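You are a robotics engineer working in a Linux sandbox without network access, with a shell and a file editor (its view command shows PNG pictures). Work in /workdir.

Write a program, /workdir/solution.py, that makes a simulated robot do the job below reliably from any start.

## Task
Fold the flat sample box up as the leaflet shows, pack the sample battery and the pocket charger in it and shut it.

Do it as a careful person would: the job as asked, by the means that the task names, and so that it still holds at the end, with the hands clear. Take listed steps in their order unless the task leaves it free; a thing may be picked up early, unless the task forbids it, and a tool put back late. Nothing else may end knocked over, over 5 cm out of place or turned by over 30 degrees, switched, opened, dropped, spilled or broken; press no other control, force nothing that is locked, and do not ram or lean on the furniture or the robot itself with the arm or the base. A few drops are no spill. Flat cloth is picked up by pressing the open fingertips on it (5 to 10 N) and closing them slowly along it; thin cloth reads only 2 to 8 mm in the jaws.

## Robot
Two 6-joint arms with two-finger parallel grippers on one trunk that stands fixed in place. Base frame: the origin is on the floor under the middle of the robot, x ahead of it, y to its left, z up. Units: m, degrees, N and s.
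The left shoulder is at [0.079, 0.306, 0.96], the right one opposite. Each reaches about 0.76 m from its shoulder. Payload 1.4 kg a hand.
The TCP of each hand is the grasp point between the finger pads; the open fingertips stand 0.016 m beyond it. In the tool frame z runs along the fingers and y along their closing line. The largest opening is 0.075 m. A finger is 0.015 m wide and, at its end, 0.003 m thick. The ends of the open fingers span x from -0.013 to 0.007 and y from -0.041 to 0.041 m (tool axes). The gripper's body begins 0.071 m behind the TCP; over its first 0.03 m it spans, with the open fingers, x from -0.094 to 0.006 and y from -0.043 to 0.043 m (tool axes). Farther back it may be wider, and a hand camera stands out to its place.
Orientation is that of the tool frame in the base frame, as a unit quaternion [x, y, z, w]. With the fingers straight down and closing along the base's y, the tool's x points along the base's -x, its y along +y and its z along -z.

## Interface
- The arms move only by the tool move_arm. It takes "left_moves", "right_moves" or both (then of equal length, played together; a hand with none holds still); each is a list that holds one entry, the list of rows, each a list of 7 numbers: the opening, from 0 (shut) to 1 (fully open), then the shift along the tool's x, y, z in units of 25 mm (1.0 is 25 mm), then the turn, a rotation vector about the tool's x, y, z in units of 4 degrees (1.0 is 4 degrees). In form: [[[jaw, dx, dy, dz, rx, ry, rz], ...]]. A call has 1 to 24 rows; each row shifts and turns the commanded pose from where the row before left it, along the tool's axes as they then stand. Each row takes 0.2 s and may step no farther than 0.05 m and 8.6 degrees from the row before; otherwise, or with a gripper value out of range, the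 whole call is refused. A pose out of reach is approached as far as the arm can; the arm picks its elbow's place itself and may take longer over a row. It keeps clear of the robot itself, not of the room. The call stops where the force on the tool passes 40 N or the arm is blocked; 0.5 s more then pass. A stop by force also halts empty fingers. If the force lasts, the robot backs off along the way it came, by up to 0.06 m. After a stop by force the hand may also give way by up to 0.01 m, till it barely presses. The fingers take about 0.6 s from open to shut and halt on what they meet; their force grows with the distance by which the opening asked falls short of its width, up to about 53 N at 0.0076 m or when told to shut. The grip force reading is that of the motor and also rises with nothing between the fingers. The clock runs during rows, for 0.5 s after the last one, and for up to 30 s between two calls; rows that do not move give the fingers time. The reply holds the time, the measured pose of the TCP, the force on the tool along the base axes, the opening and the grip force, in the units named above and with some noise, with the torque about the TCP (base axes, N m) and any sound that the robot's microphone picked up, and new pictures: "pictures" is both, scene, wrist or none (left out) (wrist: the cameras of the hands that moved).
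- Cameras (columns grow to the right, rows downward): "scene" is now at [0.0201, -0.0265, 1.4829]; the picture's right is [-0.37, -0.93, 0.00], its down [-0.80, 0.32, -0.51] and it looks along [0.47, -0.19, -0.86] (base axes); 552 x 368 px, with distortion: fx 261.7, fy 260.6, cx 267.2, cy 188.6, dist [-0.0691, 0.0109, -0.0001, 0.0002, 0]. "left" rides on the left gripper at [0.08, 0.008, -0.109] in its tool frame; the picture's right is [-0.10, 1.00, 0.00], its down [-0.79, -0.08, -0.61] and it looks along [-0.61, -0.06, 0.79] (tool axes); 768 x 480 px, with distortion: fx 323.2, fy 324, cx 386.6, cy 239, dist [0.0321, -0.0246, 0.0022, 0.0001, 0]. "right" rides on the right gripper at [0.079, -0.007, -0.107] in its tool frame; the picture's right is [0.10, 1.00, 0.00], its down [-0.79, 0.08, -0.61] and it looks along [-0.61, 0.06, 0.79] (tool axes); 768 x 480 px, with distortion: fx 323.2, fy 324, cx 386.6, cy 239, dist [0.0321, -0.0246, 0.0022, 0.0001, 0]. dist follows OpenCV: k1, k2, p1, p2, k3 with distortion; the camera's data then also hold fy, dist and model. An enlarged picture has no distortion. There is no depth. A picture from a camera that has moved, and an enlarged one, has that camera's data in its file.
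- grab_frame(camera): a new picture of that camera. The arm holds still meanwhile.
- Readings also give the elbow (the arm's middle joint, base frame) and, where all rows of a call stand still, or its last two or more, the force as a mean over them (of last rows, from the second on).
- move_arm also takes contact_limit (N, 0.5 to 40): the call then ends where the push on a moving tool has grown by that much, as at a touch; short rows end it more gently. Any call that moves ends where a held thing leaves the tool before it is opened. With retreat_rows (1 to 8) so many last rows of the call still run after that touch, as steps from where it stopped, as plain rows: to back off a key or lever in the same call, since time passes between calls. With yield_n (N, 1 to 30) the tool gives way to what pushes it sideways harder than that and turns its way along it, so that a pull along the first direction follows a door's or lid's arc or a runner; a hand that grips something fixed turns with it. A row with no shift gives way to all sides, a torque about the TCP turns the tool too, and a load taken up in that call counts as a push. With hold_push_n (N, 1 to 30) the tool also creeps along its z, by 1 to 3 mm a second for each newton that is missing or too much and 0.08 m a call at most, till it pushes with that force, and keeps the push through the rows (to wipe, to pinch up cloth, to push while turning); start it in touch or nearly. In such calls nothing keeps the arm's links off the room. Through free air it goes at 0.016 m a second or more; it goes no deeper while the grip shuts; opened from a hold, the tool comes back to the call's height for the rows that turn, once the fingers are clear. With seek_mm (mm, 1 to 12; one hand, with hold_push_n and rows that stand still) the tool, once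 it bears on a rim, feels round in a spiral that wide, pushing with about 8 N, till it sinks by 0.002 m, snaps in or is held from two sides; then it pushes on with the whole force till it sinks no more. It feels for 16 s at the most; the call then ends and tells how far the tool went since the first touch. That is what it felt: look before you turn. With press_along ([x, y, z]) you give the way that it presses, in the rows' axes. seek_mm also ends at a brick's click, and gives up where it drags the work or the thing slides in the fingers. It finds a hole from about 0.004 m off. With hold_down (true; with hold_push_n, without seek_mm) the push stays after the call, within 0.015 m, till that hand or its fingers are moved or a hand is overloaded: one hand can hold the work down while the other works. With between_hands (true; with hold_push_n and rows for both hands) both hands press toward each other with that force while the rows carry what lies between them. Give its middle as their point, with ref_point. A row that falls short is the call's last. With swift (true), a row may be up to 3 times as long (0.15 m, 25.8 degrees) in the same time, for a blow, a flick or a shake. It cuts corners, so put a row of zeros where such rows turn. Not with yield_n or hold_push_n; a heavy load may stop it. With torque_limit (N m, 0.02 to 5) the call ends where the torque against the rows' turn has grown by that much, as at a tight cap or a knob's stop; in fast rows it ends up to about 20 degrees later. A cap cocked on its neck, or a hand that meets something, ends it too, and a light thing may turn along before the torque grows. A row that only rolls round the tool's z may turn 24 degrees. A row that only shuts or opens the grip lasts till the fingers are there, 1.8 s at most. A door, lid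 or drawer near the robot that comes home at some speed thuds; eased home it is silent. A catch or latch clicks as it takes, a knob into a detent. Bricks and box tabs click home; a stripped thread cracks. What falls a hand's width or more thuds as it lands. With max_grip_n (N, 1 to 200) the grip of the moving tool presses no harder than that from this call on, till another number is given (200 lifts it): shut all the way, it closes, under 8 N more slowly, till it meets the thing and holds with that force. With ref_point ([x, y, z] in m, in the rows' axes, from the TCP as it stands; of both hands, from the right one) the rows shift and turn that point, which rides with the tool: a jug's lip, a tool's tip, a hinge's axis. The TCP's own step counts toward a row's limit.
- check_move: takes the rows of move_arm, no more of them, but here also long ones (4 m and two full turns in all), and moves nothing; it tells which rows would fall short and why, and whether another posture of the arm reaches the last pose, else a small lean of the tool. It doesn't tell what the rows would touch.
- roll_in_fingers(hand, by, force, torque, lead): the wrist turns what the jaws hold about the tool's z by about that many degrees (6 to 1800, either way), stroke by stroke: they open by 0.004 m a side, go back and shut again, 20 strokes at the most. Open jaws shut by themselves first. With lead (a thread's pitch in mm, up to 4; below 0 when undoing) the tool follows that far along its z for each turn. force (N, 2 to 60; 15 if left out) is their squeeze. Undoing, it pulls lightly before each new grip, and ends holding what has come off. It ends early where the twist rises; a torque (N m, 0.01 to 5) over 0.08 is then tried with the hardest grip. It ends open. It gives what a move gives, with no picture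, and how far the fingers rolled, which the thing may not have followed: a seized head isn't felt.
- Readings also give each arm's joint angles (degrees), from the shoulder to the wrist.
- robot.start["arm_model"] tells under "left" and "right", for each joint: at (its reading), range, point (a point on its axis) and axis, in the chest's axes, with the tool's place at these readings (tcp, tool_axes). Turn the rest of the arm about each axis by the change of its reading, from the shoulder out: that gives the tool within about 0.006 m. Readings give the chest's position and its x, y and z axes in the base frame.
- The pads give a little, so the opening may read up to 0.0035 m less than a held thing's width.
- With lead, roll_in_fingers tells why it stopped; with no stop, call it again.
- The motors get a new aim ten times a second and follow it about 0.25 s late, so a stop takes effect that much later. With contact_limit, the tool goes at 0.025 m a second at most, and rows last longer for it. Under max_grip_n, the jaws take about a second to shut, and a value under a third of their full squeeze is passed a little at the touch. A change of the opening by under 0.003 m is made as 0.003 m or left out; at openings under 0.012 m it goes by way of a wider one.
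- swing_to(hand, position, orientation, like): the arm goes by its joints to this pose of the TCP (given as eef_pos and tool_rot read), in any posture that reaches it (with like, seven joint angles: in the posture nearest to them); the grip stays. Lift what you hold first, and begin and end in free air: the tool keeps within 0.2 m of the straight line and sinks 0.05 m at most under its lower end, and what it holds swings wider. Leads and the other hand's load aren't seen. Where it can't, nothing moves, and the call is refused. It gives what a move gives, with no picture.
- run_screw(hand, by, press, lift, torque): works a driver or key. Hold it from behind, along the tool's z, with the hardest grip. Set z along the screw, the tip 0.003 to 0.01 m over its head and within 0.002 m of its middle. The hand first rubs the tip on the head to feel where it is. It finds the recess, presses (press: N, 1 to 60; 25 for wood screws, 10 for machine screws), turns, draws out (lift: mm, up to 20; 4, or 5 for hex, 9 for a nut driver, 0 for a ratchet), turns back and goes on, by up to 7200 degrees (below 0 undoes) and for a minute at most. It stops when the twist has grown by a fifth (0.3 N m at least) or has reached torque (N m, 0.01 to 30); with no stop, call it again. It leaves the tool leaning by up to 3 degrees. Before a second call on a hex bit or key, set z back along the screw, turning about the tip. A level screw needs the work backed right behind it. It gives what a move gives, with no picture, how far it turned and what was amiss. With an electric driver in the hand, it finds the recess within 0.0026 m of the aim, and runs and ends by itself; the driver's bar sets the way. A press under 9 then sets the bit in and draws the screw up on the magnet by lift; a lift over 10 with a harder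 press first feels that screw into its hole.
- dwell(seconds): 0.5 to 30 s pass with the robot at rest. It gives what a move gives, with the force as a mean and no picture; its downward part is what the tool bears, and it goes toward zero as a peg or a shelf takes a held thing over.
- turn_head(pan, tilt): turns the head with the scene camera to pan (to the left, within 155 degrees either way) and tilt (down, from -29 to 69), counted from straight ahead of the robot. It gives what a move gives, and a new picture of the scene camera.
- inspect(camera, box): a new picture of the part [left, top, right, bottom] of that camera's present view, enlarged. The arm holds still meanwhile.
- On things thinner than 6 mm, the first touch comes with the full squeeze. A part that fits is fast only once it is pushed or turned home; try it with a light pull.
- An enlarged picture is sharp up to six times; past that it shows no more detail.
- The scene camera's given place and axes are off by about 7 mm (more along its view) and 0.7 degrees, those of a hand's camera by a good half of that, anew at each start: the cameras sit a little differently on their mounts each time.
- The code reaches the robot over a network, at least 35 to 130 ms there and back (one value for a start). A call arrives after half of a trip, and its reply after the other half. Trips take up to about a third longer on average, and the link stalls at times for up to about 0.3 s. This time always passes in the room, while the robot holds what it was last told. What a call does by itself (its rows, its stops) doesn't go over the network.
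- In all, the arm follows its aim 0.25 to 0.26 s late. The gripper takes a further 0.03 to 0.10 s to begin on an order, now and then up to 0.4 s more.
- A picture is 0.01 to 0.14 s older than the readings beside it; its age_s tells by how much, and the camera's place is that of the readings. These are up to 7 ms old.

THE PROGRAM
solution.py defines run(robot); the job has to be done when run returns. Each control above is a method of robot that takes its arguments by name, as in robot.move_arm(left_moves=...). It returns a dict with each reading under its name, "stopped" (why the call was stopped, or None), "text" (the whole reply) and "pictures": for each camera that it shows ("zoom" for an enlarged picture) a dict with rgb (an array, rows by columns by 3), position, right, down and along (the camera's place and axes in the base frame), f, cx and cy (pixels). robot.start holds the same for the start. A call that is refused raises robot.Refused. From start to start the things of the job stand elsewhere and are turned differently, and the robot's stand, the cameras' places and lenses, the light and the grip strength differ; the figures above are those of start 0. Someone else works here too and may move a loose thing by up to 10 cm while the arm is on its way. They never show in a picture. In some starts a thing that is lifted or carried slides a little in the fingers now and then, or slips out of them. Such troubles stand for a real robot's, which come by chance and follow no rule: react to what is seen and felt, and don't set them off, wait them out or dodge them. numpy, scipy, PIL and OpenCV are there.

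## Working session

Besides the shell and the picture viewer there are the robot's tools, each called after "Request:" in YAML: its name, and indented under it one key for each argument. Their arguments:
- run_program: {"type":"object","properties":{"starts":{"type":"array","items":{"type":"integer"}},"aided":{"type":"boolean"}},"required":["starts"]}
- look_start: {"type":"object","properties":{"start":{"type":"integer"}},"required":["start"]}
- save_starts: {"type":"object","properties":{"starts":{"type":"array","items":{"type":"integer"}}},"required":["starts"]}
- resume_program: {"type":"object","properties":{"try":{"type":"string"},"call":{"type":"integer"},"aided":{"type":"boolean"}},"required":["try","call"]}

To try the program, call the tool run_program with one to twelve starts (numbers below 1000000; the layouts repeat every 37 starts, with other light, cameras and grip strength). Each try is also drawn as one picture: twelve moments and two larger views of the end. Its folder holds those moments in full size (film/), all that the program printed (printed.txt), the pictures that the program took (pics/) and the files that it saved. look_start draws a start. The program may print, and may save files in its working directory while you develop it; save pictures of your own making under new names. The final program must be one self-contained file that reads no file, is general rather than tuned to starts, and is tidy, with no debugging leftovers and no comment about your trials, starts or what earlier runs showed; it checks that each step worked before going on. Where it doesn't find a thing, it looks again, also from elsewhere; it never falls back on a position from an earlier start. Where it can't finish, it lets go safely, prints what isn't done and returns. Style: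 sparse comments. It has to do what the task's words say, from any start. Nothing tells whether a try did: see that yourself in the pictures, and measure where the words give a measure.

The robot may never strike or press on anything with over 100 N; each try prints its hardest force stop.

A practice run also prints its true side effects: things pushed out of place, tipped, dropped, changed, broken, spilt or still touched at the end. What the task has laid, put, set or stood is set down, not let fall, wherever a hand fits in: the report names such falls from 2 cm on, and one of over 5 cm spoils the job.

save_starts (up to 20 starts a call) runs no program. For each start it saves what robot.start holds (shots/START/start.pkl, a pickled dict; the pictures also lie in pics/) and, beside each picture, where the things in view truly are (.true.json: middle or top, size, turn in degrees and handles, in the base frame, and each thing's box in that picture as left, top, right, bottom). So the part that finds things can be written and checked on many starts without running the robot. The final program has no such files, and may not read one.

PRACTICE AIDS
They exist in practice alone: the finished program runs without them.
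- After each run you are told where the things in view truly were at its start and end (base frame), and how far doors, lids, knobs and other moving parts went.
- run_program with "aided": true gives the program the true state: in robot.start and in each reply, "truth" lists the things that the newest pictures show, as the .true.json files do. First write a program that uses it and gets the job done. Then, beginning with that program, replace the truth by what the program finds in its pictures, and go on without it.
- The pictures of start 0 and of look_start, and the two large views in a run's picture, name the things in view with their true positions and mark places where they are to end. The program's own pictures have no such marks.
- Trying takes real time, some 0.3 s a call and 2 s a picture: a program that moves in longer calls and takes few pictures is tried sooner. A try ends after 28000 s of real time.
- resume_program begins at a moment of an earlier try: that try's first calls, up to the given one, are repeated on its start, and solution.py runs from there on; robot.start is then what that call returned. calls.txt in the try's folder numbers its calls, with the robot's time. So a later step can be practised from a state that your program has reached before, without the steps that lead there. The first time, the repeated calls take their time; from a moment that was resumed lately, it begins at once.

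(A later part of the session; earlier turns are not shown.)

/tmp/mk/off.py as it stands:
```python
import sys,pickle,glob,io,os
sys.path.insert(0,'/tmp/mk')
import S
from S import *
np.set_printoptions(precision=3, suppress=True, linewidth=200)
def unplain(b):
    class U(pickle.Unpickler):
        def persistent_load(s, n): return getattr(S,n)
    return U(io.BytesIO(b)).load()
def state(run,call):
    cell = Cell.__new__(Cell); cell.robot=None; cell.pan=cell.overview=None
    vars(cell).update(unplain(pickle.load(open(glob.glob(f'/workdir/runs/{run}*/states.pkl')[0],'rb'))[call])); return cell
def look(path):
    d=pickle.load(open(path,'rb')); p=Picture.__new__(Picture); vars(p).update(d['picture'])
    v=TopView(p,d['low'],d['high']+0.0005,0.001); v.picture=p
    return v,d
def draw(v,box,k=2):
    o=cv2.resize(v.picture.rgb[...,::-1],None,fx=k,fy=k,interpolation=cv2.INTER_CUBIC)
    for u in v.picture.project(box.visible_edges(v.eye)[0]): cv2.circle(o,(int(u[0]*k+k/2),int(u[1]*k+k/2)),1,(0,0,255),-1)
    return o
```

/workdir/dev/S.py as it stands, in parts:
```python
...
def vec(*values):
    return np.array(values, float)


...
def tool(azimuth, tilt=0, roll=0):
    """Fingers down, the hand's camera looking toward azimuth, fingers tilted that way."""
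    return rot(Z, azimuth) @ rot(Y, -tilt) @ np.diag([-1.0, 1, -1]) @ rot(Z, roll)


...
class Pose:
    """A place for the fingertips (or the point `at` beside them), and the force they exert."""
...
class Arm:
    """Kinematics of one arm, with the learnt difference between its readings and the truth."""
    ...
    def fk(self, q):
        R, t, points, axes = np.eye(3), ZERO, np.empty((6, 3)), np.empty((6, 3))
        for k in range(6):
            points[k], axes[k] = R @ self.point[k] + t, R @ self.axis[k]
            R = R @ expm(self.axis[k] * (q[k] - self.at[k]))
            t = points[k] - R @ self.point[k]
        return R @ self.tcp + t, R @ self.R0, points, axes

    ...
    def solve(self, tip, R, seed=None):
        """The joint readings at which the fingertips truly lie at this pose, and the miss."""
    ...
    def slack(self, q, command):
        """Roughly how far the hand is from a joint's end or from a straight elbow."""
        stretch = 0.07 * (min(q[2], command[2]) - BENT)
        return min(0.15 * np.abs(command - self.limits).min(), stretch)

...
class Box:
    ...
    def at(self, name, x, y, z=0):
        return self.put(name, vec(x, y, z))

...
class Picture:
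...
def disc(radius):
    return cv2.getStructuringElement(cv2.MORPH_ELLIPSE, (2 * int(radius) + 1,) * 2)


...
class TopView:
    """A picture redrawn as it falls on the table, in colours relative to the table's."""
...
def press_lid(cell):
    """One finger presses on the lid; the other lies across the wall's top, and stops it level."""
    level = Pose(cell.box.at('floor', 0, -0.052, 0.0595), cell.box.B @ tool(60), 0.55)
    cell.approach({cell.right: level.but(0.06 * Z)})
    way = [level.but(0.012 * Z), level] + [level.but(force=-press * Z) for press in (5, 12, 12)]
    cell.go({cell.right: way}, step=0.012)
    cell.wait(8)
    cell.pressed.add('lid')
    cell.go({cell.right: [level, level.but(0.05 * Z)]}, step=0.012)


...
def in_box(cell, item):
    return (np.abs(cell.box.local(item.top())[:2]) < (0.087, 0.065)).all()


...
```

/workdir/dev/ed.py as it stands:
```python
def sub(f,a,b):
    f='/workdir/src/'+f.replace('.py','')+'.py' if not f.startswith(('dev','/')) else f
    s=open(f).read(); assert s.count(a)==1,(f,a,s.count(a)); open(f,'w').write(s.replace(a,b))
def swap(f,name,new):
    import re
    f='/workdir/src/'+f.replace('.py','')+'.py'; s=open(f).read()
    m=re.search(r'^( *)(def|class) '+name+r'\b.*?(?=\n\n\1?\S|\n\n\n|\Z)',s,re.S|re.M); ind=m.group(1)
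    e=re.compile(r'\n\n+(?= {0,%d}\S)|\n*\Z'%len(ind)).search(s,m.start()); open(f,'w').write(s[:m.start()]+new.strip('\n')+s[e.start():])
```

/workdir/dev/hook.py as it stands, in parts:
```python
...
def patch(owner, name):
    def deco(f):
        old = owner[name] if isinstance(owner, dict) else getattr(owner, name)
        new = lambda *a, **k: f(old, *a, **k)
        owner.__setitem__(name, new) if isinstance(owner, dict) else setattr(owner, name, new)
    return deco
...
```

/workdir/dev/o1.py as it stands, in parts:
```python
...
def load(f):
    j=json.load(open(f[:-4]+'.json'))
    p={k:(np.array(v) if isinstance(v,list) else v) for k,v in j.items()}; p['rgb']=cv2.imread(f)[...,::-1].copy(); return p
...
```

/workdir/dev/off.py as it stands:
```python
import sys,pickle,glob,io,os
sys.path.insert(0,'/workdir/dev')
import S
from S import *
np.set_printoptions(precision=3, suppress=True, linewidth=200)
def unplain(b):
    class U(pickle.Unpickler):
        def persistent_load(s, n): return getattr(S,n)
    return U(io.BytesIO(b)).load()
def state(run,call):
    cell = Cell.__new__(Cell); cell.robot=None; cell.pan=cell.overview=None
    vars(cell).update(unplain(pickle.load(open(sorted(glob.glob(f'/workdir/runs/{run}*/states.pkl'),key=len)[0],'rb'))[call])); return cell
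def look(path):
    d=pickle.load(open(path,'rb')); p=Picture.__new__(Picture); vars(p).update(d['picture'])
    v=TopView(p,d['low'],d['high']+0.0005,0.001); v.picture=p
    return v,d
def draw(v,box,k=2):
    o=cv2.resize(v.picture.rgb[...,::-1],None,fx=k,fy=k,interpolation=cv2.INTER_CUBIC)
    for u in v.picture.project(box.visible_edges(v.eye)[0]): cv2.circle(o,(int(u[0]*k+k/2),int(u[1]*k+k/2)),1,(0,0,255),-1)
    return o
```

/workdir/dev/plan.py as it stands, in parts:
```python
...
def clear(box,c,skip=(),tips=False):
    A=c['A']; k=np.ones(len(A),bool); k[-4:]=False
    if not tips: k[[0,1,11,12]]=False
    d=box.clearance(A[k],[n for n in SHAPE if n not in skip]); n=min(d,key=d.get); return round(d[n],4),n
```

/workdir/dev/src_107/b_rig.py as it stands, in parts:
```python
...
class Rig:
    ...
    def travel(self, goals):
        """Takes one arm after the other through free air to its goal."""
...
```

View /workdir/pics/s.png

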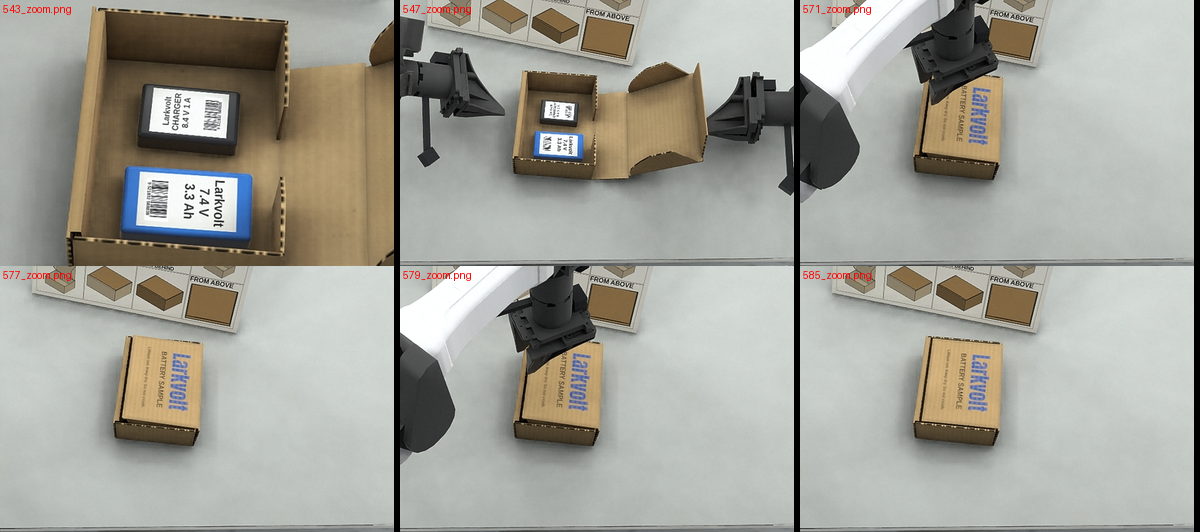

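```bash
cd /workdir && python3 - <<'E'
import sys; sys.path.insert(0,'dev')
from ed import *
sub('f_folds','''cell.box.at('floor', 0, -0.052, 0.0595)''','''cell.box.at('floor', -0.04, -0.052, 0.0595)''')
E
grep -n -A8 "===== packing the charger" runs/104_start32/log.txt | cut -c1-150; grep -h "===== packing the charger\|move_box" runs/104_start{69,106}/log.txt | tail -30 | tr '\n' ';'
cat > dev/blind.py <<'E'
@patch(Cell, 'spot')
def _(old, s, item, arm=None, *a):
    r = old(s, item, arm, *a)
    if item.name == 'charger' and not in_box(s, item) and (arm is None or abs(arm.p[1]) < 0.3 and arm.p[2] > 0.95): return None
    if arm: log('spot', item.name, arm.name, arm.p, r and r.place)
    return r
E
C=$(grep -m1 "===== packing the charger" runs/104_start32/log.txt | sed 's/\[\([0-9]*\).*/\1/'); echo call $C; ./build "RESUME=('104_start32',$C)\n$(cat dev/blind.py)"
```

```text
78:[462 1093s] ===== packing the charger
79-[463 1093s] move_box [ 0.401 -0.019  4.625]
80-[470 1116s] see box 0.401 -0.018 2 err(4,-4,1.5) S+~90 S-~90 FE+~90 FE-~90 fr~90 top~81 in~98 BE+~90 BE-~89 bk~22 lid=20 flap=60 W+=90 W-=90 1s
81-[471 1116s] move_box [ 0.45   0.166 11.   ]
82-[479 1144s] see box 0.450 0.168 10 err(-0,-3,1.2) S+~90 S-=89 FE+~90 FE-~90 fr~90 top~81 in~98 BE+=87 BE-=89 bk=21 lid=20 flap=60 W+=90 W-=90 1s
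83-[480 1144s] carry_in charger
84-[492 1176s] see box 0.450 0.168 10 err(0,-3,1.2) S+~90 S-=89 FE+~90 FE-~90 fr~90 top~81 in~98 BE+=87 BE-=89 bk=21 lid=20 flap=60 W+=90 W-=90 1s
85-[493 1176s] find battery [  0.414   0.168 101.875]  err(1,-3,2) z0.751 tilt0
86-[494 1176s] find charger [  0.482   0.168 103.   ]  err(1,-3,2) z0.752 tilt0
[43 58s] move_box [ 0.37  -0.053  0.   ];[58 86s] move_box [ 0.37  -0.053  0.   ];[96 151s] move_box [ 0.37  -0.053  0.   ];[145 266s] move_box [ 0.4   -0.048 30.   ];[202 404s] move_box [ 0.4   -0.143  0.   ];[261 554s] move_box [ 0.4   -0.083 20.   ];[302 656s] move_box [ 0.4   -0.048 20.   ];[326 725s] move_box [ 0.405 -0.046  0.   ];[386 888s] move_box [ 0.4   -0.048 12.5  ];[409 955s] move_box [ 0.455 -0.048 10.   ];[448 1068s] move_box [ 0.4   -0.048  0.   ];[487 1134s] ===== packing the charger;[488 1134s] move_box [ 0.375 -0.041 -7.5  ];[498 1160s] move_box [ 0.393 -0.011 -0.188];[506 1183s] move_box [0.426 0.033 0.   ];[55 72s] move_box [ 0.39  -0.098  0.   ];[70 100s] move_box [ 0.39  -0.098  0.   ];[162 288s] move_box [ 0.41  -0.048  0.   ];[236 486s] move_box [ 0.4   -0.061 25.   ];[315 690s] move_box [0.41  0.057 0.   ];[374 855s] move_box [ 0.4   -0.048 12.5  ];[398 924s] move_box [ 0.425 -0.143  0.   ];[422 991s] move_box [ 0.4   -0.048  0.   ];[459 1082s] ===== packing the charger;[460 1082s] move_box [ 0.41  -0.02   4.625];[469 1106s] move_box [ 0.453  0.176 11.938];[486 1145s] ===== packing the charger;[501 1170s] move_box [ 0.4   -0.048  0.   ];call 462
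```

Request:
resume_program:
  try: "104_start32"
  call: 462
  aided: true

```text
start 32: the program ran to its end; ended at 1357 s after 386 calls; force stops 0; side effects: none; picture: runs/108_start32/film.png
truly, at the start (base frame, m): flat sample box middle [0.379, -0.116, 0.741], turned 161.0 degrees; sample battery middle [0.393, 0.264, 0.748], turned -80.0 degrees; flat sample box inside top [0.378, -0.117, 0.743], turned 161.0 degrees; pocket charger middle [0.391, -0.451, 0.749], turned -38.0 degrees; flat sample box right front ear middle [0.3, 0.009, 0.741], turned to -0.0 degrees (shut 90.0, open 0.0); flat sample box lid middle [0.318, -0.292, 0.741], turned to -0.0 degrees (shut 90.0, open 0.0); flat sample box left lid wing middle [0.415, -0.328, 0.741], turned to 0.0 degrees (shut 90.0, open 0.0); flat sample box lid flap middle [0.29, -0.373, 0.741], turned to -0.0 degrees (shut 90.0, open 0.0); flat sample box right side middle [0.269, -0.078, 0.741], turned to -0.0 degrees (shut 90.0, open 0.0); flat sample box back wall middle [0.348, -0.206, 0.741], turned to -0.0 degrees (shut 90.0, open 0.0); flat sample box left back ear middle [0.458, -0.241, 0.741], turned to 0.0 degrees (shut 90.0, open 0.0); flat sample box right lid wing middle [0.219, -0.261, 0.741], turned to 0.0 degrees (shut 90.0, open 0.0); flat sample box front wall middle [0.41, -0.025, 0.741], turned to -0.0 degrees (shut 90.0, open 0.0); flat sample box wall top middle [0.42, 0.005, 0.741], turned to -0.0 degrees (shut 90.0, open 0.0); flat sample box inner wall middle [0.431, 0.036, 0.741], turned to -0.0 degrees (shut 90.0, open 0.0); flat sample box right back ear middle [0.239, -0.166, 0.741], turned to 0.0 degrees (shut 90.0, open 0.0)
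truly, at the end (base frame, m): flat sample box middle [0.397, 0.045, 0.741], turned -179.0 degrees; sample battery middle [0.362, 0.034, 0.751], turned -179.0 degrees; flat sample box inside top [0.397, 0.043, 0.743], turned -179.0 degrees; pocket charger middle [0.431, -0.48, 0.749], turned -38.0 degrees; flat sample box lid flap middle [0.402, -0.162, 0.869], turned to 60.3 degrees (shut 90.0, open 0.0); flat sample box right lid wing middle [0.319, -0.112, 0.822], turned to 90.1 degrees (shut 90.0, open 0.0); flat sample box lid middle [0.401, -0.122, 0.804], turned to 20.0 degrees (shut 90.0, open 0.0); flat sample box wall top middle [0.395, 0.108, 0.8], turned to 83.4 degrees (shut 90.0, open 0.0)
truly, parts that move: flat sample box right front ear turns from 90 (shut) to 0 (open) degrees: -0 at the start, -4.6 to 151.6 on the way, 89.6 at the end; flat sample box lid turns from 90 (shut) to 0 (open) degrees: -0 at the start, -0 to 41.2 on the way, 20 at the end; flat sample box left lid wing turns from 90 (shut) to 0 (open) degrees: 0 at the start, 0 to 150.7 on the way, 89.6 at the end; flat sample box lid flap turns from 90 (shut) to 0 (open) degrees: -0 at the start, -15.9 to 102.9 on the way, 60.3 at the end; flat sample box right side turns from 90 (shut) to 0 (open) degrees: -0 at the start, -0 to 136.4 on the way, 89.3 at the end; flat sample box back wall turns from 90 (shut) to 0 (open) degrees: -0 at the start, -0.1 to 75.4 on the way, 21.9 at the end; flat sample box left back ear turns from 90 (shut) to 0 (open) degrees: 0 at the start, -2.4 to 146.9 on the way, 87.3 at the end; flat sample box right lid wing turns from 90 (shut) to 0 (open) degrees: 0 at the start, 0 to 151.3 on the way, 90.1 at the end
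Hitch: a pose is out of reach
Hitch: a pose is out of reach
Hitch: a pose is out of reach
Hitch: a pose is out of reach
Hitch: a pose is out of reach
Hitch: a pose is out of reach
Hitch: a pose is out of reach
Hitch: a pose is out of reach
['packing the charger', 'tucking the flap in', 'shutting the lid']
END box 0.397 -0.045 -1 err(4,-4,0.6) S+~90 S-~90 FE+~90 FE-=90 fr~90 top=83 in~98 BE+~90 BE-~89 bk~22 lid=20 flap=60 W+~90 W-=90 848 calls
```

```bash
cd /workdir && head -12 runs/108_start32/log.txt | cut -c1-200; cat > dev/lo.py <<'E'
from off import *
for run,call in (('104_start32',462),('104_start71',530)):
  c=state(run,call)
  for x,y,z,turn,tilt in ((0.33,0.24,.99,-20,0),(0.29,0.54,.99,-10,0),(0.42,0.54,.99,0,0),(0.27,0.5,0.96,0,0),(0.29,0.54,.96,-10,0),(0.39,0.5,.96,0,0),(0.4,0.5,.94,0,0),(0.4,0.5,.96,0,10),(0.37,0.5,.96,10,0)):
    o=[]
    for arm in c.arms:
        q,miss=arm.solve(vec(x,y*arm.side,z),tool(turn*arm.side,tilt)); o.append(f'miss {miss*1e3:.0f} slack {arm.slack(q,q)*1e3:.0f} q {np.degrees(q).round()}')
    print((x,y,z,turn,tilt),*o)
E
cd dev; python3 lo.py
```

```text
[462 0s] ===== packing the charger
[482 1102s] spot charger left [ 0.316 -0.231  1.003] None
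[483 1102s] spot charger left [ 0.316 -0.231  1.003] None
[493 1112s] spot charger left [ 0.271 -0.535  1.005] None
[494 1112s] spot charger left [ 0.271 -0.535  1.005] None
[495 1112s] spot charger left [ 0.271 -0.535  1.005] None
[499 1116s] spot charger right [0.294 0.538 1.008] None
[500 1116s] spot charger right [0.294 0.538 1.008] None
[501 1116s] spot charger right [0.294 0.538 1.008] None
[505 1121s] spot charger left [ 0.397 -0.534  0.998] None
[506 1121s] spot charger left [ 0.397 -0.534  0.998] None
[507 1121s] spot charger left [ 0.397 -0.534  0.998] None
(0.33, 0.24, 0.99, -20, 0) miss 0 slack 18 q [15.  7. 91. 80. 91. -3.] miss 0 slack 11 q [ 14.  12.  86.  83.  91. -12.]
(0.29, 0.54, 0.99, -10, 0) miss 0 slack 14 q [-41.  15.  82.  82.  91. -49.] miss 0 slack 3 q [-39.  21.  74.  86.  91. -54.]
(0.42, 0.54, 0.99, 0, 0) miss 18 slack 0 q [-31.  38.  49.  87.  91. -29.] miss 31 slack 0 q [-29.  41.  46.  87.  91. -35.]
(0.27, 0.5, 0.96, 0, 0) miss 0 slack 37 q [-39.   7.  98.  73.  91. -37.] miss 0 slack 28 q [-37.  12.  92.  77.  91. -42.]
(0.29, 0.54, 0.96, -10, 0) miss 0 slack 32 q [-41.  15.  89.  75.  91. -49.] miss 0 slack 22 q [-39.  20.  82.  79.  91. -54.]
(0.39, 0.5, 0.96, 0, 0) miss 0 slack 15 q [-29.  30.  67.  81.  91. -26.] miss 1 slack 0 q [-27.  37.  56.  87.  91. -32.]
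(0.4, 0.5, 0.94, 0, 0) miss 0 slack 24 q [-28.  32.  68.  78.  91. -26.] miss 0 slack 7 q [-26.  40.  57.  85.  91. -32.]
(0.4, 0.5, 0.96, 0, 10) miss 0 slack 45 q [-30.  23.  77.  70.  86. -28.] miss 0 slack 32 q [-29.  29.  68.  75.  86. -33.]
(0.37, 0.5, 0.96, 10, 0) miss 0 slack 20 q [-31.  27.  72.  80.  91. -19.] miss 0 slack 5 q [-29.  33.  62.  85.  91. -25.]
(0.33, 0.24, 0.99, -20, 0) miss 0 slack 17 q [14.  8. 89. 81. 91. -5.] miss 0 slack 5 q [14. 13. 85. 85. 91. -4.]
(0.29, 0.54, 0.99, -10, 0) miss 0 slack 11 q [-41.  18.  77.  83.  91. -51.] miss 1 slack 0 q [-39.  20.  75.  87.  91. -47.]
(0.42, 0.54, 0.99, 0, 0) miss 23 slack 0 q [-31.  40.  46.  87.  91. -31.] miss 33 slack 0 q [-29.  39.  49.  87.  91. -28.]
(0.27, 0.5, 0.96, 0, 0) miss 0 slack 35 q [-39.   9.  95.  74.  91. -39.] miss 0 slack 23 q [-36.  12.  92.  78.  91. -34.]
(0.29, 0.54, 0.96, -10, 0) miss 0 slack 30 q [-41.  17.  85.  76.  91. -51.] miss 0 slack 17 q [-39.  20.  82.  81.  91. -47.]
(0.39, 0.5, 0.96, 0, 0) miss 0 slack 11 q [-28.  33.  62.  83.  91. -28.] miss 5 slack 0 q [-27.  36.  59.  87.  91. -25.]
(0.4, 0.5, 0.94, 0, 0) miss 0 slack 20 q [-28.  35.  63.  80.  91. -28.] miss 0 slack 1 q [-26.  40.  56.  87.  91. -24.]
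(0.4, 0.5, 0.96, 0, 10) miss 0 slack 42 q [-30.  25.  73.  71.  86. -30.] miss 0 slack 27 q [-28.  29.  68.  77.  86. -26.]
(0.37, 0.5, 0.96, 10, 0) miss 0 slack 16 q [-31.  29.  68.  81.  91. -21.] miss 0 slack 0 q [-29.  34.  62.  87.  91. -17.]
```

```bash
cd /workdir && cat > dev/lo2.py <<'E'
from off import *
st=pickle.load(open('/workdir/shots/0/start.pkl','rb')); arm=Arm(st,'left'); d0=dict(st['pictures']['left']); p0,R0=arm.p,arm.R
others=[state(r,c).left for r,c in (('104_start32',462),('104_start71',530))]+[state(r,c).right for r,c in (('104_start32',462),('104_start71',530))]
def cover(x,y,z,turn,tilt):
    sl=min((lambda q,m:a.slack(q,q)-m)(*a.solve(vec(x,y*a.side,z),tool(turn*a.side,tilt))) for a in others)
    q,_=arm.solve(vec(x,y,z),tool(turn,tilt)); arm.q=q; arm.width=0; p,R=arm.fk(q)[:2]; T=R@R0.T
    d=dict(d0,position=p+T@(np.array(d0['position'])-p0),**{k:T@np.array(d0[k]) for k in('right','down','along')})
    pic=Picture(d,[arm]); pic.clear[320:,192:576]=0
    v=TopView(pic,(0.1,0),(0.8,0.75),0.005); k=np.float32(disc(9)); return cv2.filter2D(np.float32(v.clear),-1,k/k.sum(),borderType=0),sl
sets=[[(0.33,0.24,.99,-20,0)],[(0.29,0.54,.96,-10,0)],[(0.27,0.56,.96,20,0)],[(0.38,0.52,.95,-20,5)],[(0.27,0.56,.96,20,0),(0.38,0.52,.95,-20,5)],[(0.27,0.56,.96,25,0),(0.37,0.54,.95,-40,3)]]
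out=[]
for s in sets:
    r=[cover(*l) for l in s]; print(s,[round(x[1]*1e3) for x in r]); c=np.max([x[0] for x in r],0)
    o=cv2.resize(np.uint8(255*c),None,fx=1.6,fy=1.6); o=cv2.cvtColor(o,8); cv2.rectangle(o,(int((.25-.1)*320),int(.3*320)),(int((.62-.1)*320),int(.62*320)),(0,0,255)); out.append(o)
cv2.imwrite('/workdir/pics/s.png',np.hstack(out))
E
cd dev; python3 lo2.py
```

```text
[(0.33, 0.24, 0.99, -20, 0)] [5]
[(0.29, 0.54, 0.96, -10, 0)] [17]
[(0.27, 0.56, 0.96, 20, 0)] [14]
[(0.38, 0.52, 0.95, -20, 5)] [17]
[(0.27, 0.56, 0.96, 20, 0), (0.38, 0.52, 0.95, -20, 5)] [14, 17]
[(0.27, 0.56, 0.96, 25, 0), (0.37, 0.54, 0.95, -40, 3)] [13, 12]
```

View /workdir/pics/s.png

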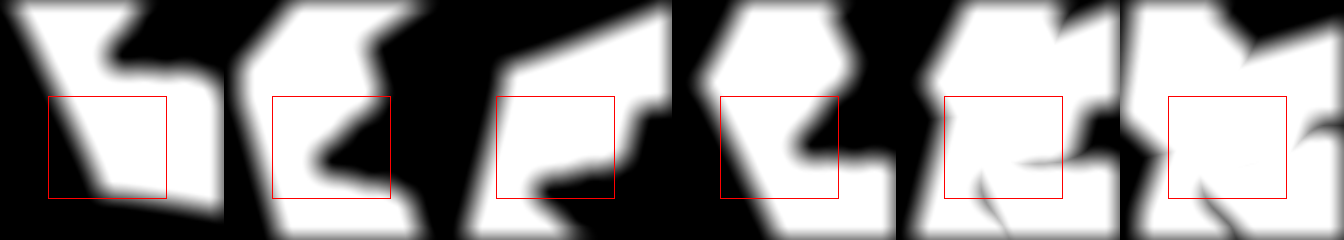

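```bash
cd /workdir && grep -n "lookouts" -A22 src/e_cell.py | head -120; cat dev/blind.py; cat dev/lo2.py
```

```text
57:    def lookouts(self):
58-        """Brings one camera after the other to bear on the table; None stands for the head's."""
59-        for pan in (0, 25, -25):
60-            self.face(pan)
61-            yield None
62-        for x, y, turn in ((0.33, 0.24, -20), (0.29, 0.54, -10), (0.42, 0.54, 0)):
63-            for arm in self.arms:
64-                self.travel({arm: Pose(vec(x, y * arm.side, 0.99), tool(turn * arm.side), 0)})
65-                yield arm
66-                self.park()
67-
68-    def around_box(self):
69-        corners = np.array([self.box.at('floor', x, y)
70-                            for x in (-0.17, 0.17) for y in (-0.22, 0.33)])
71-        return corners.min(0)[:2] - [0, 0.02], corners.max(0)[:2] + [0.07, 0.02]
72-
73-    def box_view(self):
74-        self.face(0)
75-        view = self.view(*self.around_box(), 0.001)
76-        view.card[view.covered(self.placed_items(), 0.012) & (view.card < 0)] = 0
77-        return view
78-
79-    def feel_card(self, arm):
--
91:        lookouts = self.lookouts()
92-        while True:
93-            view = self.box_view()
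94-            box = view.fit(self.box, loose, group)
95-            if view.agreement(box, view.card) > 0.78:
96-                roll = box['wall top'] + box['inner wall']
97-                top = min(0.6 * roll, 81)
98-                self.box = box.bent(FRONT[1:], top, roll - top)
99-                return
100:            if (arm := next(lookouts, False)) is False:
101-                raise Hitch('the box is not to be seen')
102-            view = self.view(*WHOLE_TABLE, 0.004, arm)
103-            yaws = self.box.place[2] + np.arange(-48, 49, 6)
104-            self.box = view.settle(view.locate(self.box, view.card, yaws, 0.34), view.card)
105-            self.park()
106-
107-    def spot(self, item, arm=None, radius=0.1):
108-        """The item as a close look near its supposed place shows it, or None."""
109-        view = self.view(item.place[:2] - radius, item.place[:2] + radius, 0.0015, arm)
110-        evidence = view.looks_like(item, self.box)
111-        fits = [view.settle(view.locate(posture, evidence, range(0, 180, 10), 0.08), evidence)
112-                for posture in item.postures()]
113-        return max((fit for fit in fits if view.shows(fit, evidence)), default=None,
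114-                   key=lambda fit: view.cover(fit, evidence) + 50 * fit.on_edge())
115-
116-    def find(self, item):
117-        self.face(0)
118-        guess, item.place = item.moved(item.place), None
119-        if guess.place is not None and guess.near(found := self.spot(guess), 0.03):
120-            item.place, item.size = found.place, found.size
121-            return
122-        item.fallen = item.lifted
123:        for arm in self.lookouts():
124-            view = self.view(*WHOLE_TABLE, 0.004, arm)
125-            evidence = view.looks_like(item, self.box)
126-            if item.fallen:
127-                evidence[distances(view.grid, self.table.spots) > 0.07] = -1
128-            for _ in range(3):
129-                guess = view.locate(item.moved(vec(0.45, 0, 0)), evidence, range(0, 180, 15), 0.08)
130-                if guess.near(found := self.spot(guess, arm), 0.03):
131-                    item.place, item.size = found.place, found.size
132-                    return
133-                evidence[np.linalg.norm(view.grid - guess.place[:2], axis=2) < 0.06] = -1
134-        raise Hitch(f'the {item.name} is not to be seen')
135-
136-    def survey(self):
137-        """Finds the blank, the items and the table. A lid lying to the right mirrors the world."""
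138:        for arm in self.lookouts():
139-            view = self.view(*WHOLE_TABLE, 0.004, arm)
140-            box = view.locate(Box((0.42, 0, 0)), view.card, range(-180, 180, 6), 0.34)
141-            self.box = view.settle(box, view.card)
142-            if view.agreement(self.box, view.card) > 0.7:
143-                break
144-        else:
145-            raise Hitch('the flat box is not to be seen')
146-        x, y, yaw = self.box.place
147-        if abs(yaw) > 90:
148-            self.left, self.right, self.pan = self.right, self.left, None
149-            self.box = Box((x, -y, wrap(180 - yaw)))
150-            for arm in self.arms:
151-                arm.mirror()
152-        self.park()
153-        self.head_error = ZERO, np.eye(3)
154-        self.see()
155-        picture = self.head_picture(*self.around_box())
156-        if fit := picture.align(self.box, (8, 5, 4, 3, 3, 3)):
157-            self.head_error = ((fit[0].position - picture.position) @ picture.axes,
158-                               picture.axes.T @ fit[0].axes)
159-        for item in self.items:
160-            self.find(item)
@patch(Cell, 'spot')
def _(old, s, item, arm=None, *a):
    r = old(s, item, arm, *a)
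    if item.name == 'charger' and not in_box(s, item) and (arm is None or abs(arm.p[1]) < 0.3 and arm.p[2] > 0.95): return None
    if arm: log('spot', item.name, arm.name, arm.p, r and r.place)
    return r
from off import *
st=pickle.load(open('/workdir/shots/0/start.pkl','rb')); arm=Arm(st,'left'); d0=dict(st['pictures']['left']); p0,R0=arm.p,arm.R
others=[state(r,c).left for r,c in (('104_start32',462),('104_start71',530))]+[state(r,c).right for r,c in (('104_start32',462),('104_start71',530))]
def cover(x,y,z,turn,tilt):
    sl=min((lambda q,m:a.slack(q,q)-m)(*a.solve(vec(x,y*a.side,z),tool(turn*a.side,tilt))) for a in others)
    q,_=arm.solve(vec(x,y,z),tool(turn,tilt)); arm.q=q; arm.width=0; p,R=arm.fk(q)[:2]; T=R@R0.T
    d=dict(d0,position=p+T@(np.array(d0['position'])-p0),**{k:T@np.array(d0[k]) for k in('right','down','along')})
    pic=Picture(d,[arm]); pic.clear[320:,192:576]=0
    v=TopView(pic,(0.1,0),(0.8,0.75),0.005); k=np.float32(disc(9)); return cv2.filter2D(np.float32(v.clear),-1,k/k.sum(),borderType=0),sl
sets=[[(0.33,0.24,.99,-20,0)],[(0.29,0.54,.96,-10,0)],[(0.27,0.56,.96,20,0)],[(0.38,0.52,.95,-20,5)],[(0.27,0.56,.96,20,0),(0.38,0.52,.95,-20,5)],[(0.27,0.56,.96,25,0),(0.37,0.54,.95,-40,3)]]
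out=[]
for s in sets:
    r=[cover(*l) for l in s]; print(s,[round(x[1]*1e3) for x in r]); c=np.max([x[0] for x in r],0)
    o=cv2.resize(np.uint8(255*c),None,fx=1.6,fy=1.6); o=cv2.cvtColor(o,8); cv2.rectangle(o,(int((.25-.1)*320),int(.3*320)),(int((.62-.1)*320),int(.62*320)),(0,0,255)); out.append(o)
cv2.imwrite('/workdir/pics/s.png',np.hstack(out))
```

```bash
cd /workdir && cat > /tmp/e.py <<'EOF'
import sys; sys.path.insert(0,'/workdir/dev')
from ed import sub
sub('e_cell', """        for x, y, turn in ((0.33, 0.24, -20), (0.29, 0.54, -10), (0.42, 0.54, 0)):
            for arm in self.arms:
                self.travel({arm: Pose(vec(x, y * arm.side, 0.99), tool(turn * arm.side), 0)})
""", """        for x, y, z, turn, tilt in LOOKOUTS:
            for arm in self.arms:
                pose = Pose(vec(x, y * arm.side, z), tool(turn * arm.side, tilt), 0)
                self.travel({arm: pose})
""")
EOF
python3 /tmp/e.py; sed -n 1,56p src/e_cell.py; grep -n "def travel" -A45 src/b_rig.py; grep -n "def park" -A22 src/*.py; grep -n "^[A-Z_, ]* = " src/*.py
```

```text
WHOLE_TABLE = (0.1, -0.7), (0.9, 0.7)


class Cell(Rig):
    """The rig with its cameras, and what it knows of the box, the items and the table."""

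    def __init__(self, robot):
        super().__init__(robot)
        self.box = self.table = self.pan = self.overview = None
        self.items = [Item('battery', (0.085, 0.05, 0.017), True, -0.034),
                      Item('charger', (0.068, 0.044, 0.018), False, 0.036)]
        self.head_error = ZERO, np.eye(3)
        self.pressed = set()  # the creases that have been bent all the way and held there

    def placed_items(self, but=None):
        return [item.in_berth(self.box) if item.packed else item for item in self.items
                if item.place is not None and not (but and but.name == item.name)]

    def obstacles(self, but=None):
        if self.table is None:
            return super().obstacles()
        clouds = [thing.cloud() for thing in [self.box] + self.placed_items(but)]
        return np.concatenate(clouds + [self.table.wall])

    def face(self, pan):
        if pan != self.pan:
            reply = self.call('turn_head', pan=pan, tilt=60)
            self.pan, self.overview = pan, Picture(reply['pictures']['scene'], self.arms)

    def head_picture(self, low, high):
        """An enlarged picture of that part of the table."""
        corners = self.overview.project(
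            np.array([(x, y, TABLE) for x, y in itertools.product(*zip(low, high))]))
        size = self.overview.size
        half = size / 2 * np.clip((np.ptp(corners, axis=0) / size).max(), 0.17, 1)
        middle = np.clip((corners.min(0) + corners.max(0)) / 2, half, size - half)
        frame = np.r_[middle - half, middle + half].round().astype(int).tolist()
        reply = self.call('inspect', camera='scene', box=frame)
        picture = Picture(reply['pictures']['zoom'], self.arms)
        (shift, turn), axes = self.head_error, picture.axes
        return picture.moved(axes @ shift, axes @ turn @ axes.T)

    def hand_picture(self, arm):
        picture = Picture(self.call('grab_frame', camera=arm.name)['pictures'][arm.name], self.arms)
        picture.clear[320:, 192:576] = 0  # the gripper's body
        if arm.jaw == 1 and (mount := picture.mount_error(arm)) is not None:
            arm.mounts += [mount] if np.abs(mount).max() < 0.015 else []
        tip, R = arm.real()
        turn = R @ arm.R.T
        position = tip - R @ (TIP + arm.mount()) + turn @ (picture.position - arm.p)
        return picture.moved(position - picture.position, turn)

    def view(self, low, high, scale, arm=None):
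        picture = self.hand_picture(arm) if arm else self.head_picture(low, high)
        return TopView(picture, low, high, scale)

166:    def travel(self, goals):
167-        """Takes one arm after the other through free air to its goal."""
168-        for arm, pose in goals.items():
169-            q, miss = arm.solve(pose.tip, pose.R)
170-            if miss > 0.02:
171-                raise Hitch('a pose is out of reach')
172-            jaw = arm.jaw if pose.jaw is None else pose.jaw
173-            path = self.route(arm, q, max(jaw, arm.jaw))
174-            self.go({arm: [Pose(*arm.real(q), jaw) for q in path]}, step=0.048, turn=8.5)
175-
176-    def park(self):
177-        if any(arm.gripping() for arm in self.arms):
178-            raise Hitch('something is caught between the fingers')
179-        for arm in sorted(self.arms, key=lambda arm: -arm.p[2]):
180-            rest = vec(0.27, 0.5 * arm.side, 0.96)
181-            if np.linalg.norm(arm.real()[0] - rest) > 0.05:
182-                self.travel({arm: Pose(rest, tool(0))})
183-
184-    def reset_commands(self):
185-        """Makes the robot's commanded poses the ones that are kept here."""
186-        for arm in self.arms:
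187-            arm.aim, arm.command = arm.q, arm.fk(arm.q)[:2]
188-            p, R = arm.command
189-            orientation = Rotation.from_matrix(R * np.outer(arm.flip, arm.flip)).as_quat()
190-            self.call('swing_to', hand=arm.name, position=(p * arm.flip).tolist(),
191-                      orientation=orientation.tolist(), like=arm.joints.tolist())
192-
193-    def set_down(self, arm):
194-        tip, R = arm.real()
195-        for z in np.arange(tip[2], TABLE - 0.015, -0.01):
196-            self.go({arm: [Pose(vec(*tip[:2], z), R)]})
197-            if arm.felt()[2] < -5:
198-                break
199-
200-    def let_go(self):
201-        """Sets down and opens what is gripped, and backs low hands off along their fingers."""
202-        for arm in sorted(self.arms, key=lambda arm: -arm.p[2]):
203-            if arm.laden():
204-                with contextlib.suppress(Hitch):
205-                    self.set_down(arm)
206-            tip, R = arm.real()
207-            if tip[2] < TABLE + 0.2 or arm.gripping():
208-                jaw = min(1, arm.width / OPENING + 0.25) if arm.width > 0.001 else 0
209-                here, back = Pose(tip, R, jaw), -0.04 * R[:, 2]
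210-                ways = [[here.but(shift)] for shift in (back, back + 0.03 * Z)
211-                        if arm.solve(tip + shift, R, arm.q)[0][2] > BENT]
src/b_rig.py:176:    def park(self):
src/b_rig.py-177-        if any(arm.gripping() for arm in self.arms):
src/b_rig.py-178-            raise Hitch('something is caught between the fingers')
src/b_rig.py-179-        for arm in sorted(self.arms, key=lambda arm: -arm.p[2]):
src/b_rig.py-180-            rest = vec(0.27, 0.5 * arm.side, 0.96)
src/b_rig.py-181-            if np.linalg.norm(arm.real()[0] - rest) > 0.05:
src/b_rig.py-182-                self.travel({arm: Pose(rest, tool(0))})
src/b_rig.py-183-
src/b_rig.py-184-    def reset_commands(self):
src/b_rig.py-185-        """Makes the robot's commanded poses the ones that are kept here."""
src/b_rig.py-186-        for arm in self.arms:
src/b_rig.py-187-            arm.aim, arm.command = arm.q, arm.fk(arm.q)[:2]
src/b_rig.py-188-            p, R = arm.command
src/b_rig.py-189-            orientation = Rotation.from_matrix(R * np.outer(arm.flip, arm.flip)).as_quat()
src/b_rig.py-190-            self.call('swing_to', hand=arm.name, position=(p * arm.flip).tolist(),
src/b_rig.py-191-                      orientation=orientation.tolist(), like=arm.joints.tolist())
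src/b_rig.py-192-
src/b_rig.py-193-    def set_down(self, arm):
src/b_rig.py-194-        tip, R = arm.real()
src/b_rig.py-195-        for z in np.arange(tip[2], TABLE - 0.015, -0.01):
src/b_rig.py-196-            self.go({arm: [Pose(vec(*tip[:2], z), R)]})
src/b_rig.py-197-            if arm.felt()[2] < -5:
src/b_rig.py-198-                break
src/a_arm.py:14:X, Y, Z = np.eye(3)
src/a_arm.py:15:ZERO = np.zeros(3)
src/a_arm.py:16:TABLE = 0.74
src/a_arm.py:17:CHEST = np.array([0.166, 0, 0.868])  # a point on its upper front edge
src/a_arm.py:18:HANDS = ('left', 'right')
src/a_arm.py:19:OPENING = 0.075
src/a_arm.py:20:PINCH = 0.005  # the share of it that holds card firmly
src/a_arm.py:21:TIP = 0.016 * Z
src/a_arm.py:22:BENT = 0.55  # radians; with a straighter elbow the arm does not come to rest
src/a_arm.py:23:GENTLY = {'step': 0.012, 'turn': 5}
src/a_arm.py:24:STIFFNESS = np.array([80, 80, 80, 10, 10, 10.0])
src/a_arm.py:25:DOUBT = np.diag([.015, .012, .012, .04, .04, .03, .013, .013, .006]) ** 2  # of an arm's error
src/a_arm.py:100:FINGER = np.array([[0, 1, -5, 4], [-5, 3, -15, 6], [2, 4, -28, 5], [-20, 4, -28, 6], [0, 8, -50, 8],
src/a_arm.py:103:GUARD = np.array([[-9, 22, -6, 4], [-61, 8, -30, 3]]) / 1e3
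src/a_arm.py:104:PALM = np.array([[x, 23, z, 18] for x in (-74, -44, -14) for z in (-107, -135)]
src/a_arm.py:108:WRIST = np.array([[4, 30, 12, 30], [14, 41, -13, 16], [1, 11, -3, 29], [-13, 38, -12, 20]]) / 1e3
src/a_arm.py:109:LINK = np.array([[-17, -3, 2, 49], [-80, 12, -78, 20], [-66, -6, -62, 39], [-11, 15, -9, 35],
src/a_arm.py:111:FOREARM = np.array([[-47, 0, 21, 39], [-104, 0, 25, 38], [-150, 0, 23, 42],
src/a_arm.py:113:UPPER_ARM = np.array([[0, 0, z, r] for z, r in ((110, 34), (145, 36), (180, 44), (220, 60),
src/a_arm.py:115:LOAD = np.array([[x, y, -4, 9] for x in (-35, 0, 35) for y in (-17, 17)]) / 1e3
src/a_arm.py:116:SOLID = slice(0, -2 * len(GUARD))
src/a_arm.py:132:    JOINTS = [0, 1, 3, 4, 5, 6]
src/a_arm.py:167:            R = R @ expm(self.axis[k] * (q[k] - self.at[k]))
src/a_arm.py:175:            J = np.vstack([cross(axes, tcp - points).T, 0.2 * axes.T])
src/a_arm.py:176:            J = J * (np.clip(q + J.T @ miss, *self.limits) != q)
src/a_arm.py:217:        J = self.jacobian(self.q, at)[:3].T
src/a_arm.py:229:            H = np.c_[self.jacobian(q), np.eye(6)[:, :3]]
src/c_box.py:2:CARD = 0.0015  # half the card's thickness
src/c_box.py:3:FRONT = ('front wall', 'wall top', 'inner wall')
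src/c_box.py:4:BACK = ('back wall', 'lid', 'flap')
src/c_box.py:5:WINGS = ('far wing', 'near wing')
src/c_box.py:6:TRAY = FRONT + ('far side', 'near side', 'far front ear', 'near front ear')
src/c_box.py:7:WALLS = TRAY + ('far back ear', 'near back ear')
src/c_box.py:68:PANELS = cut_panels()
src/c_box.py:69:EDGES = {name: edge_samples(panel.outline, 0.009, 0.004) for name, panel in PANELS.items()}
src/c_box.py:70:AREAS = {name: area_samples(panel.outline) for name, panel in PANELS.items()}
src/c_box.py:71:HALF_OUTLINE = np.array([
src/c_box.py:77:OUTLINE = edge_samples(np.r_[HALF_OUTLINE, HALF_OUTLINE[::-1] * [-1, 1, 1]], 0.004, 0.003)
src/c_box.py:105:            S = R @ rot(panel.axis, self[name]) if self[name] else R
src/d_sight.py:1:APEX = vec(0.0059, 0, 0.0144)  # where the fingertips' outline peaks in a hand camera's picture
src/d_sight.py:67:            J = np.stack([((picture.moved(d[:3], expm(d[3:])).project(points) - pixels) * across)
src/e_cell.py:1:WHOLE_TABLE = (0.1, -0.7), (0.9, 0.7)
src/f_folds.py:73:        R = lean @ self.B @ tool(self.azimuth, rock)
src/f_folds.py:148:        R = rot(cross(u, Z), -np.interp(angle, (90, 130), (15, 5))) @ box.B @ tool(90, 35)
src/f_folds.py:253:        R = box.B @ rot(X, rock) @ tool(0, 15)
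src/f_folds.py:343:        R = rot(cross(outward * sx, -along), lean) @ tool_axes(-outward * sx, -along)
src/g_job.py:212:    R = tool(wrap(box.place[2] + 90 + 45 * arm.side, 180) - 45 * arm.side)
```

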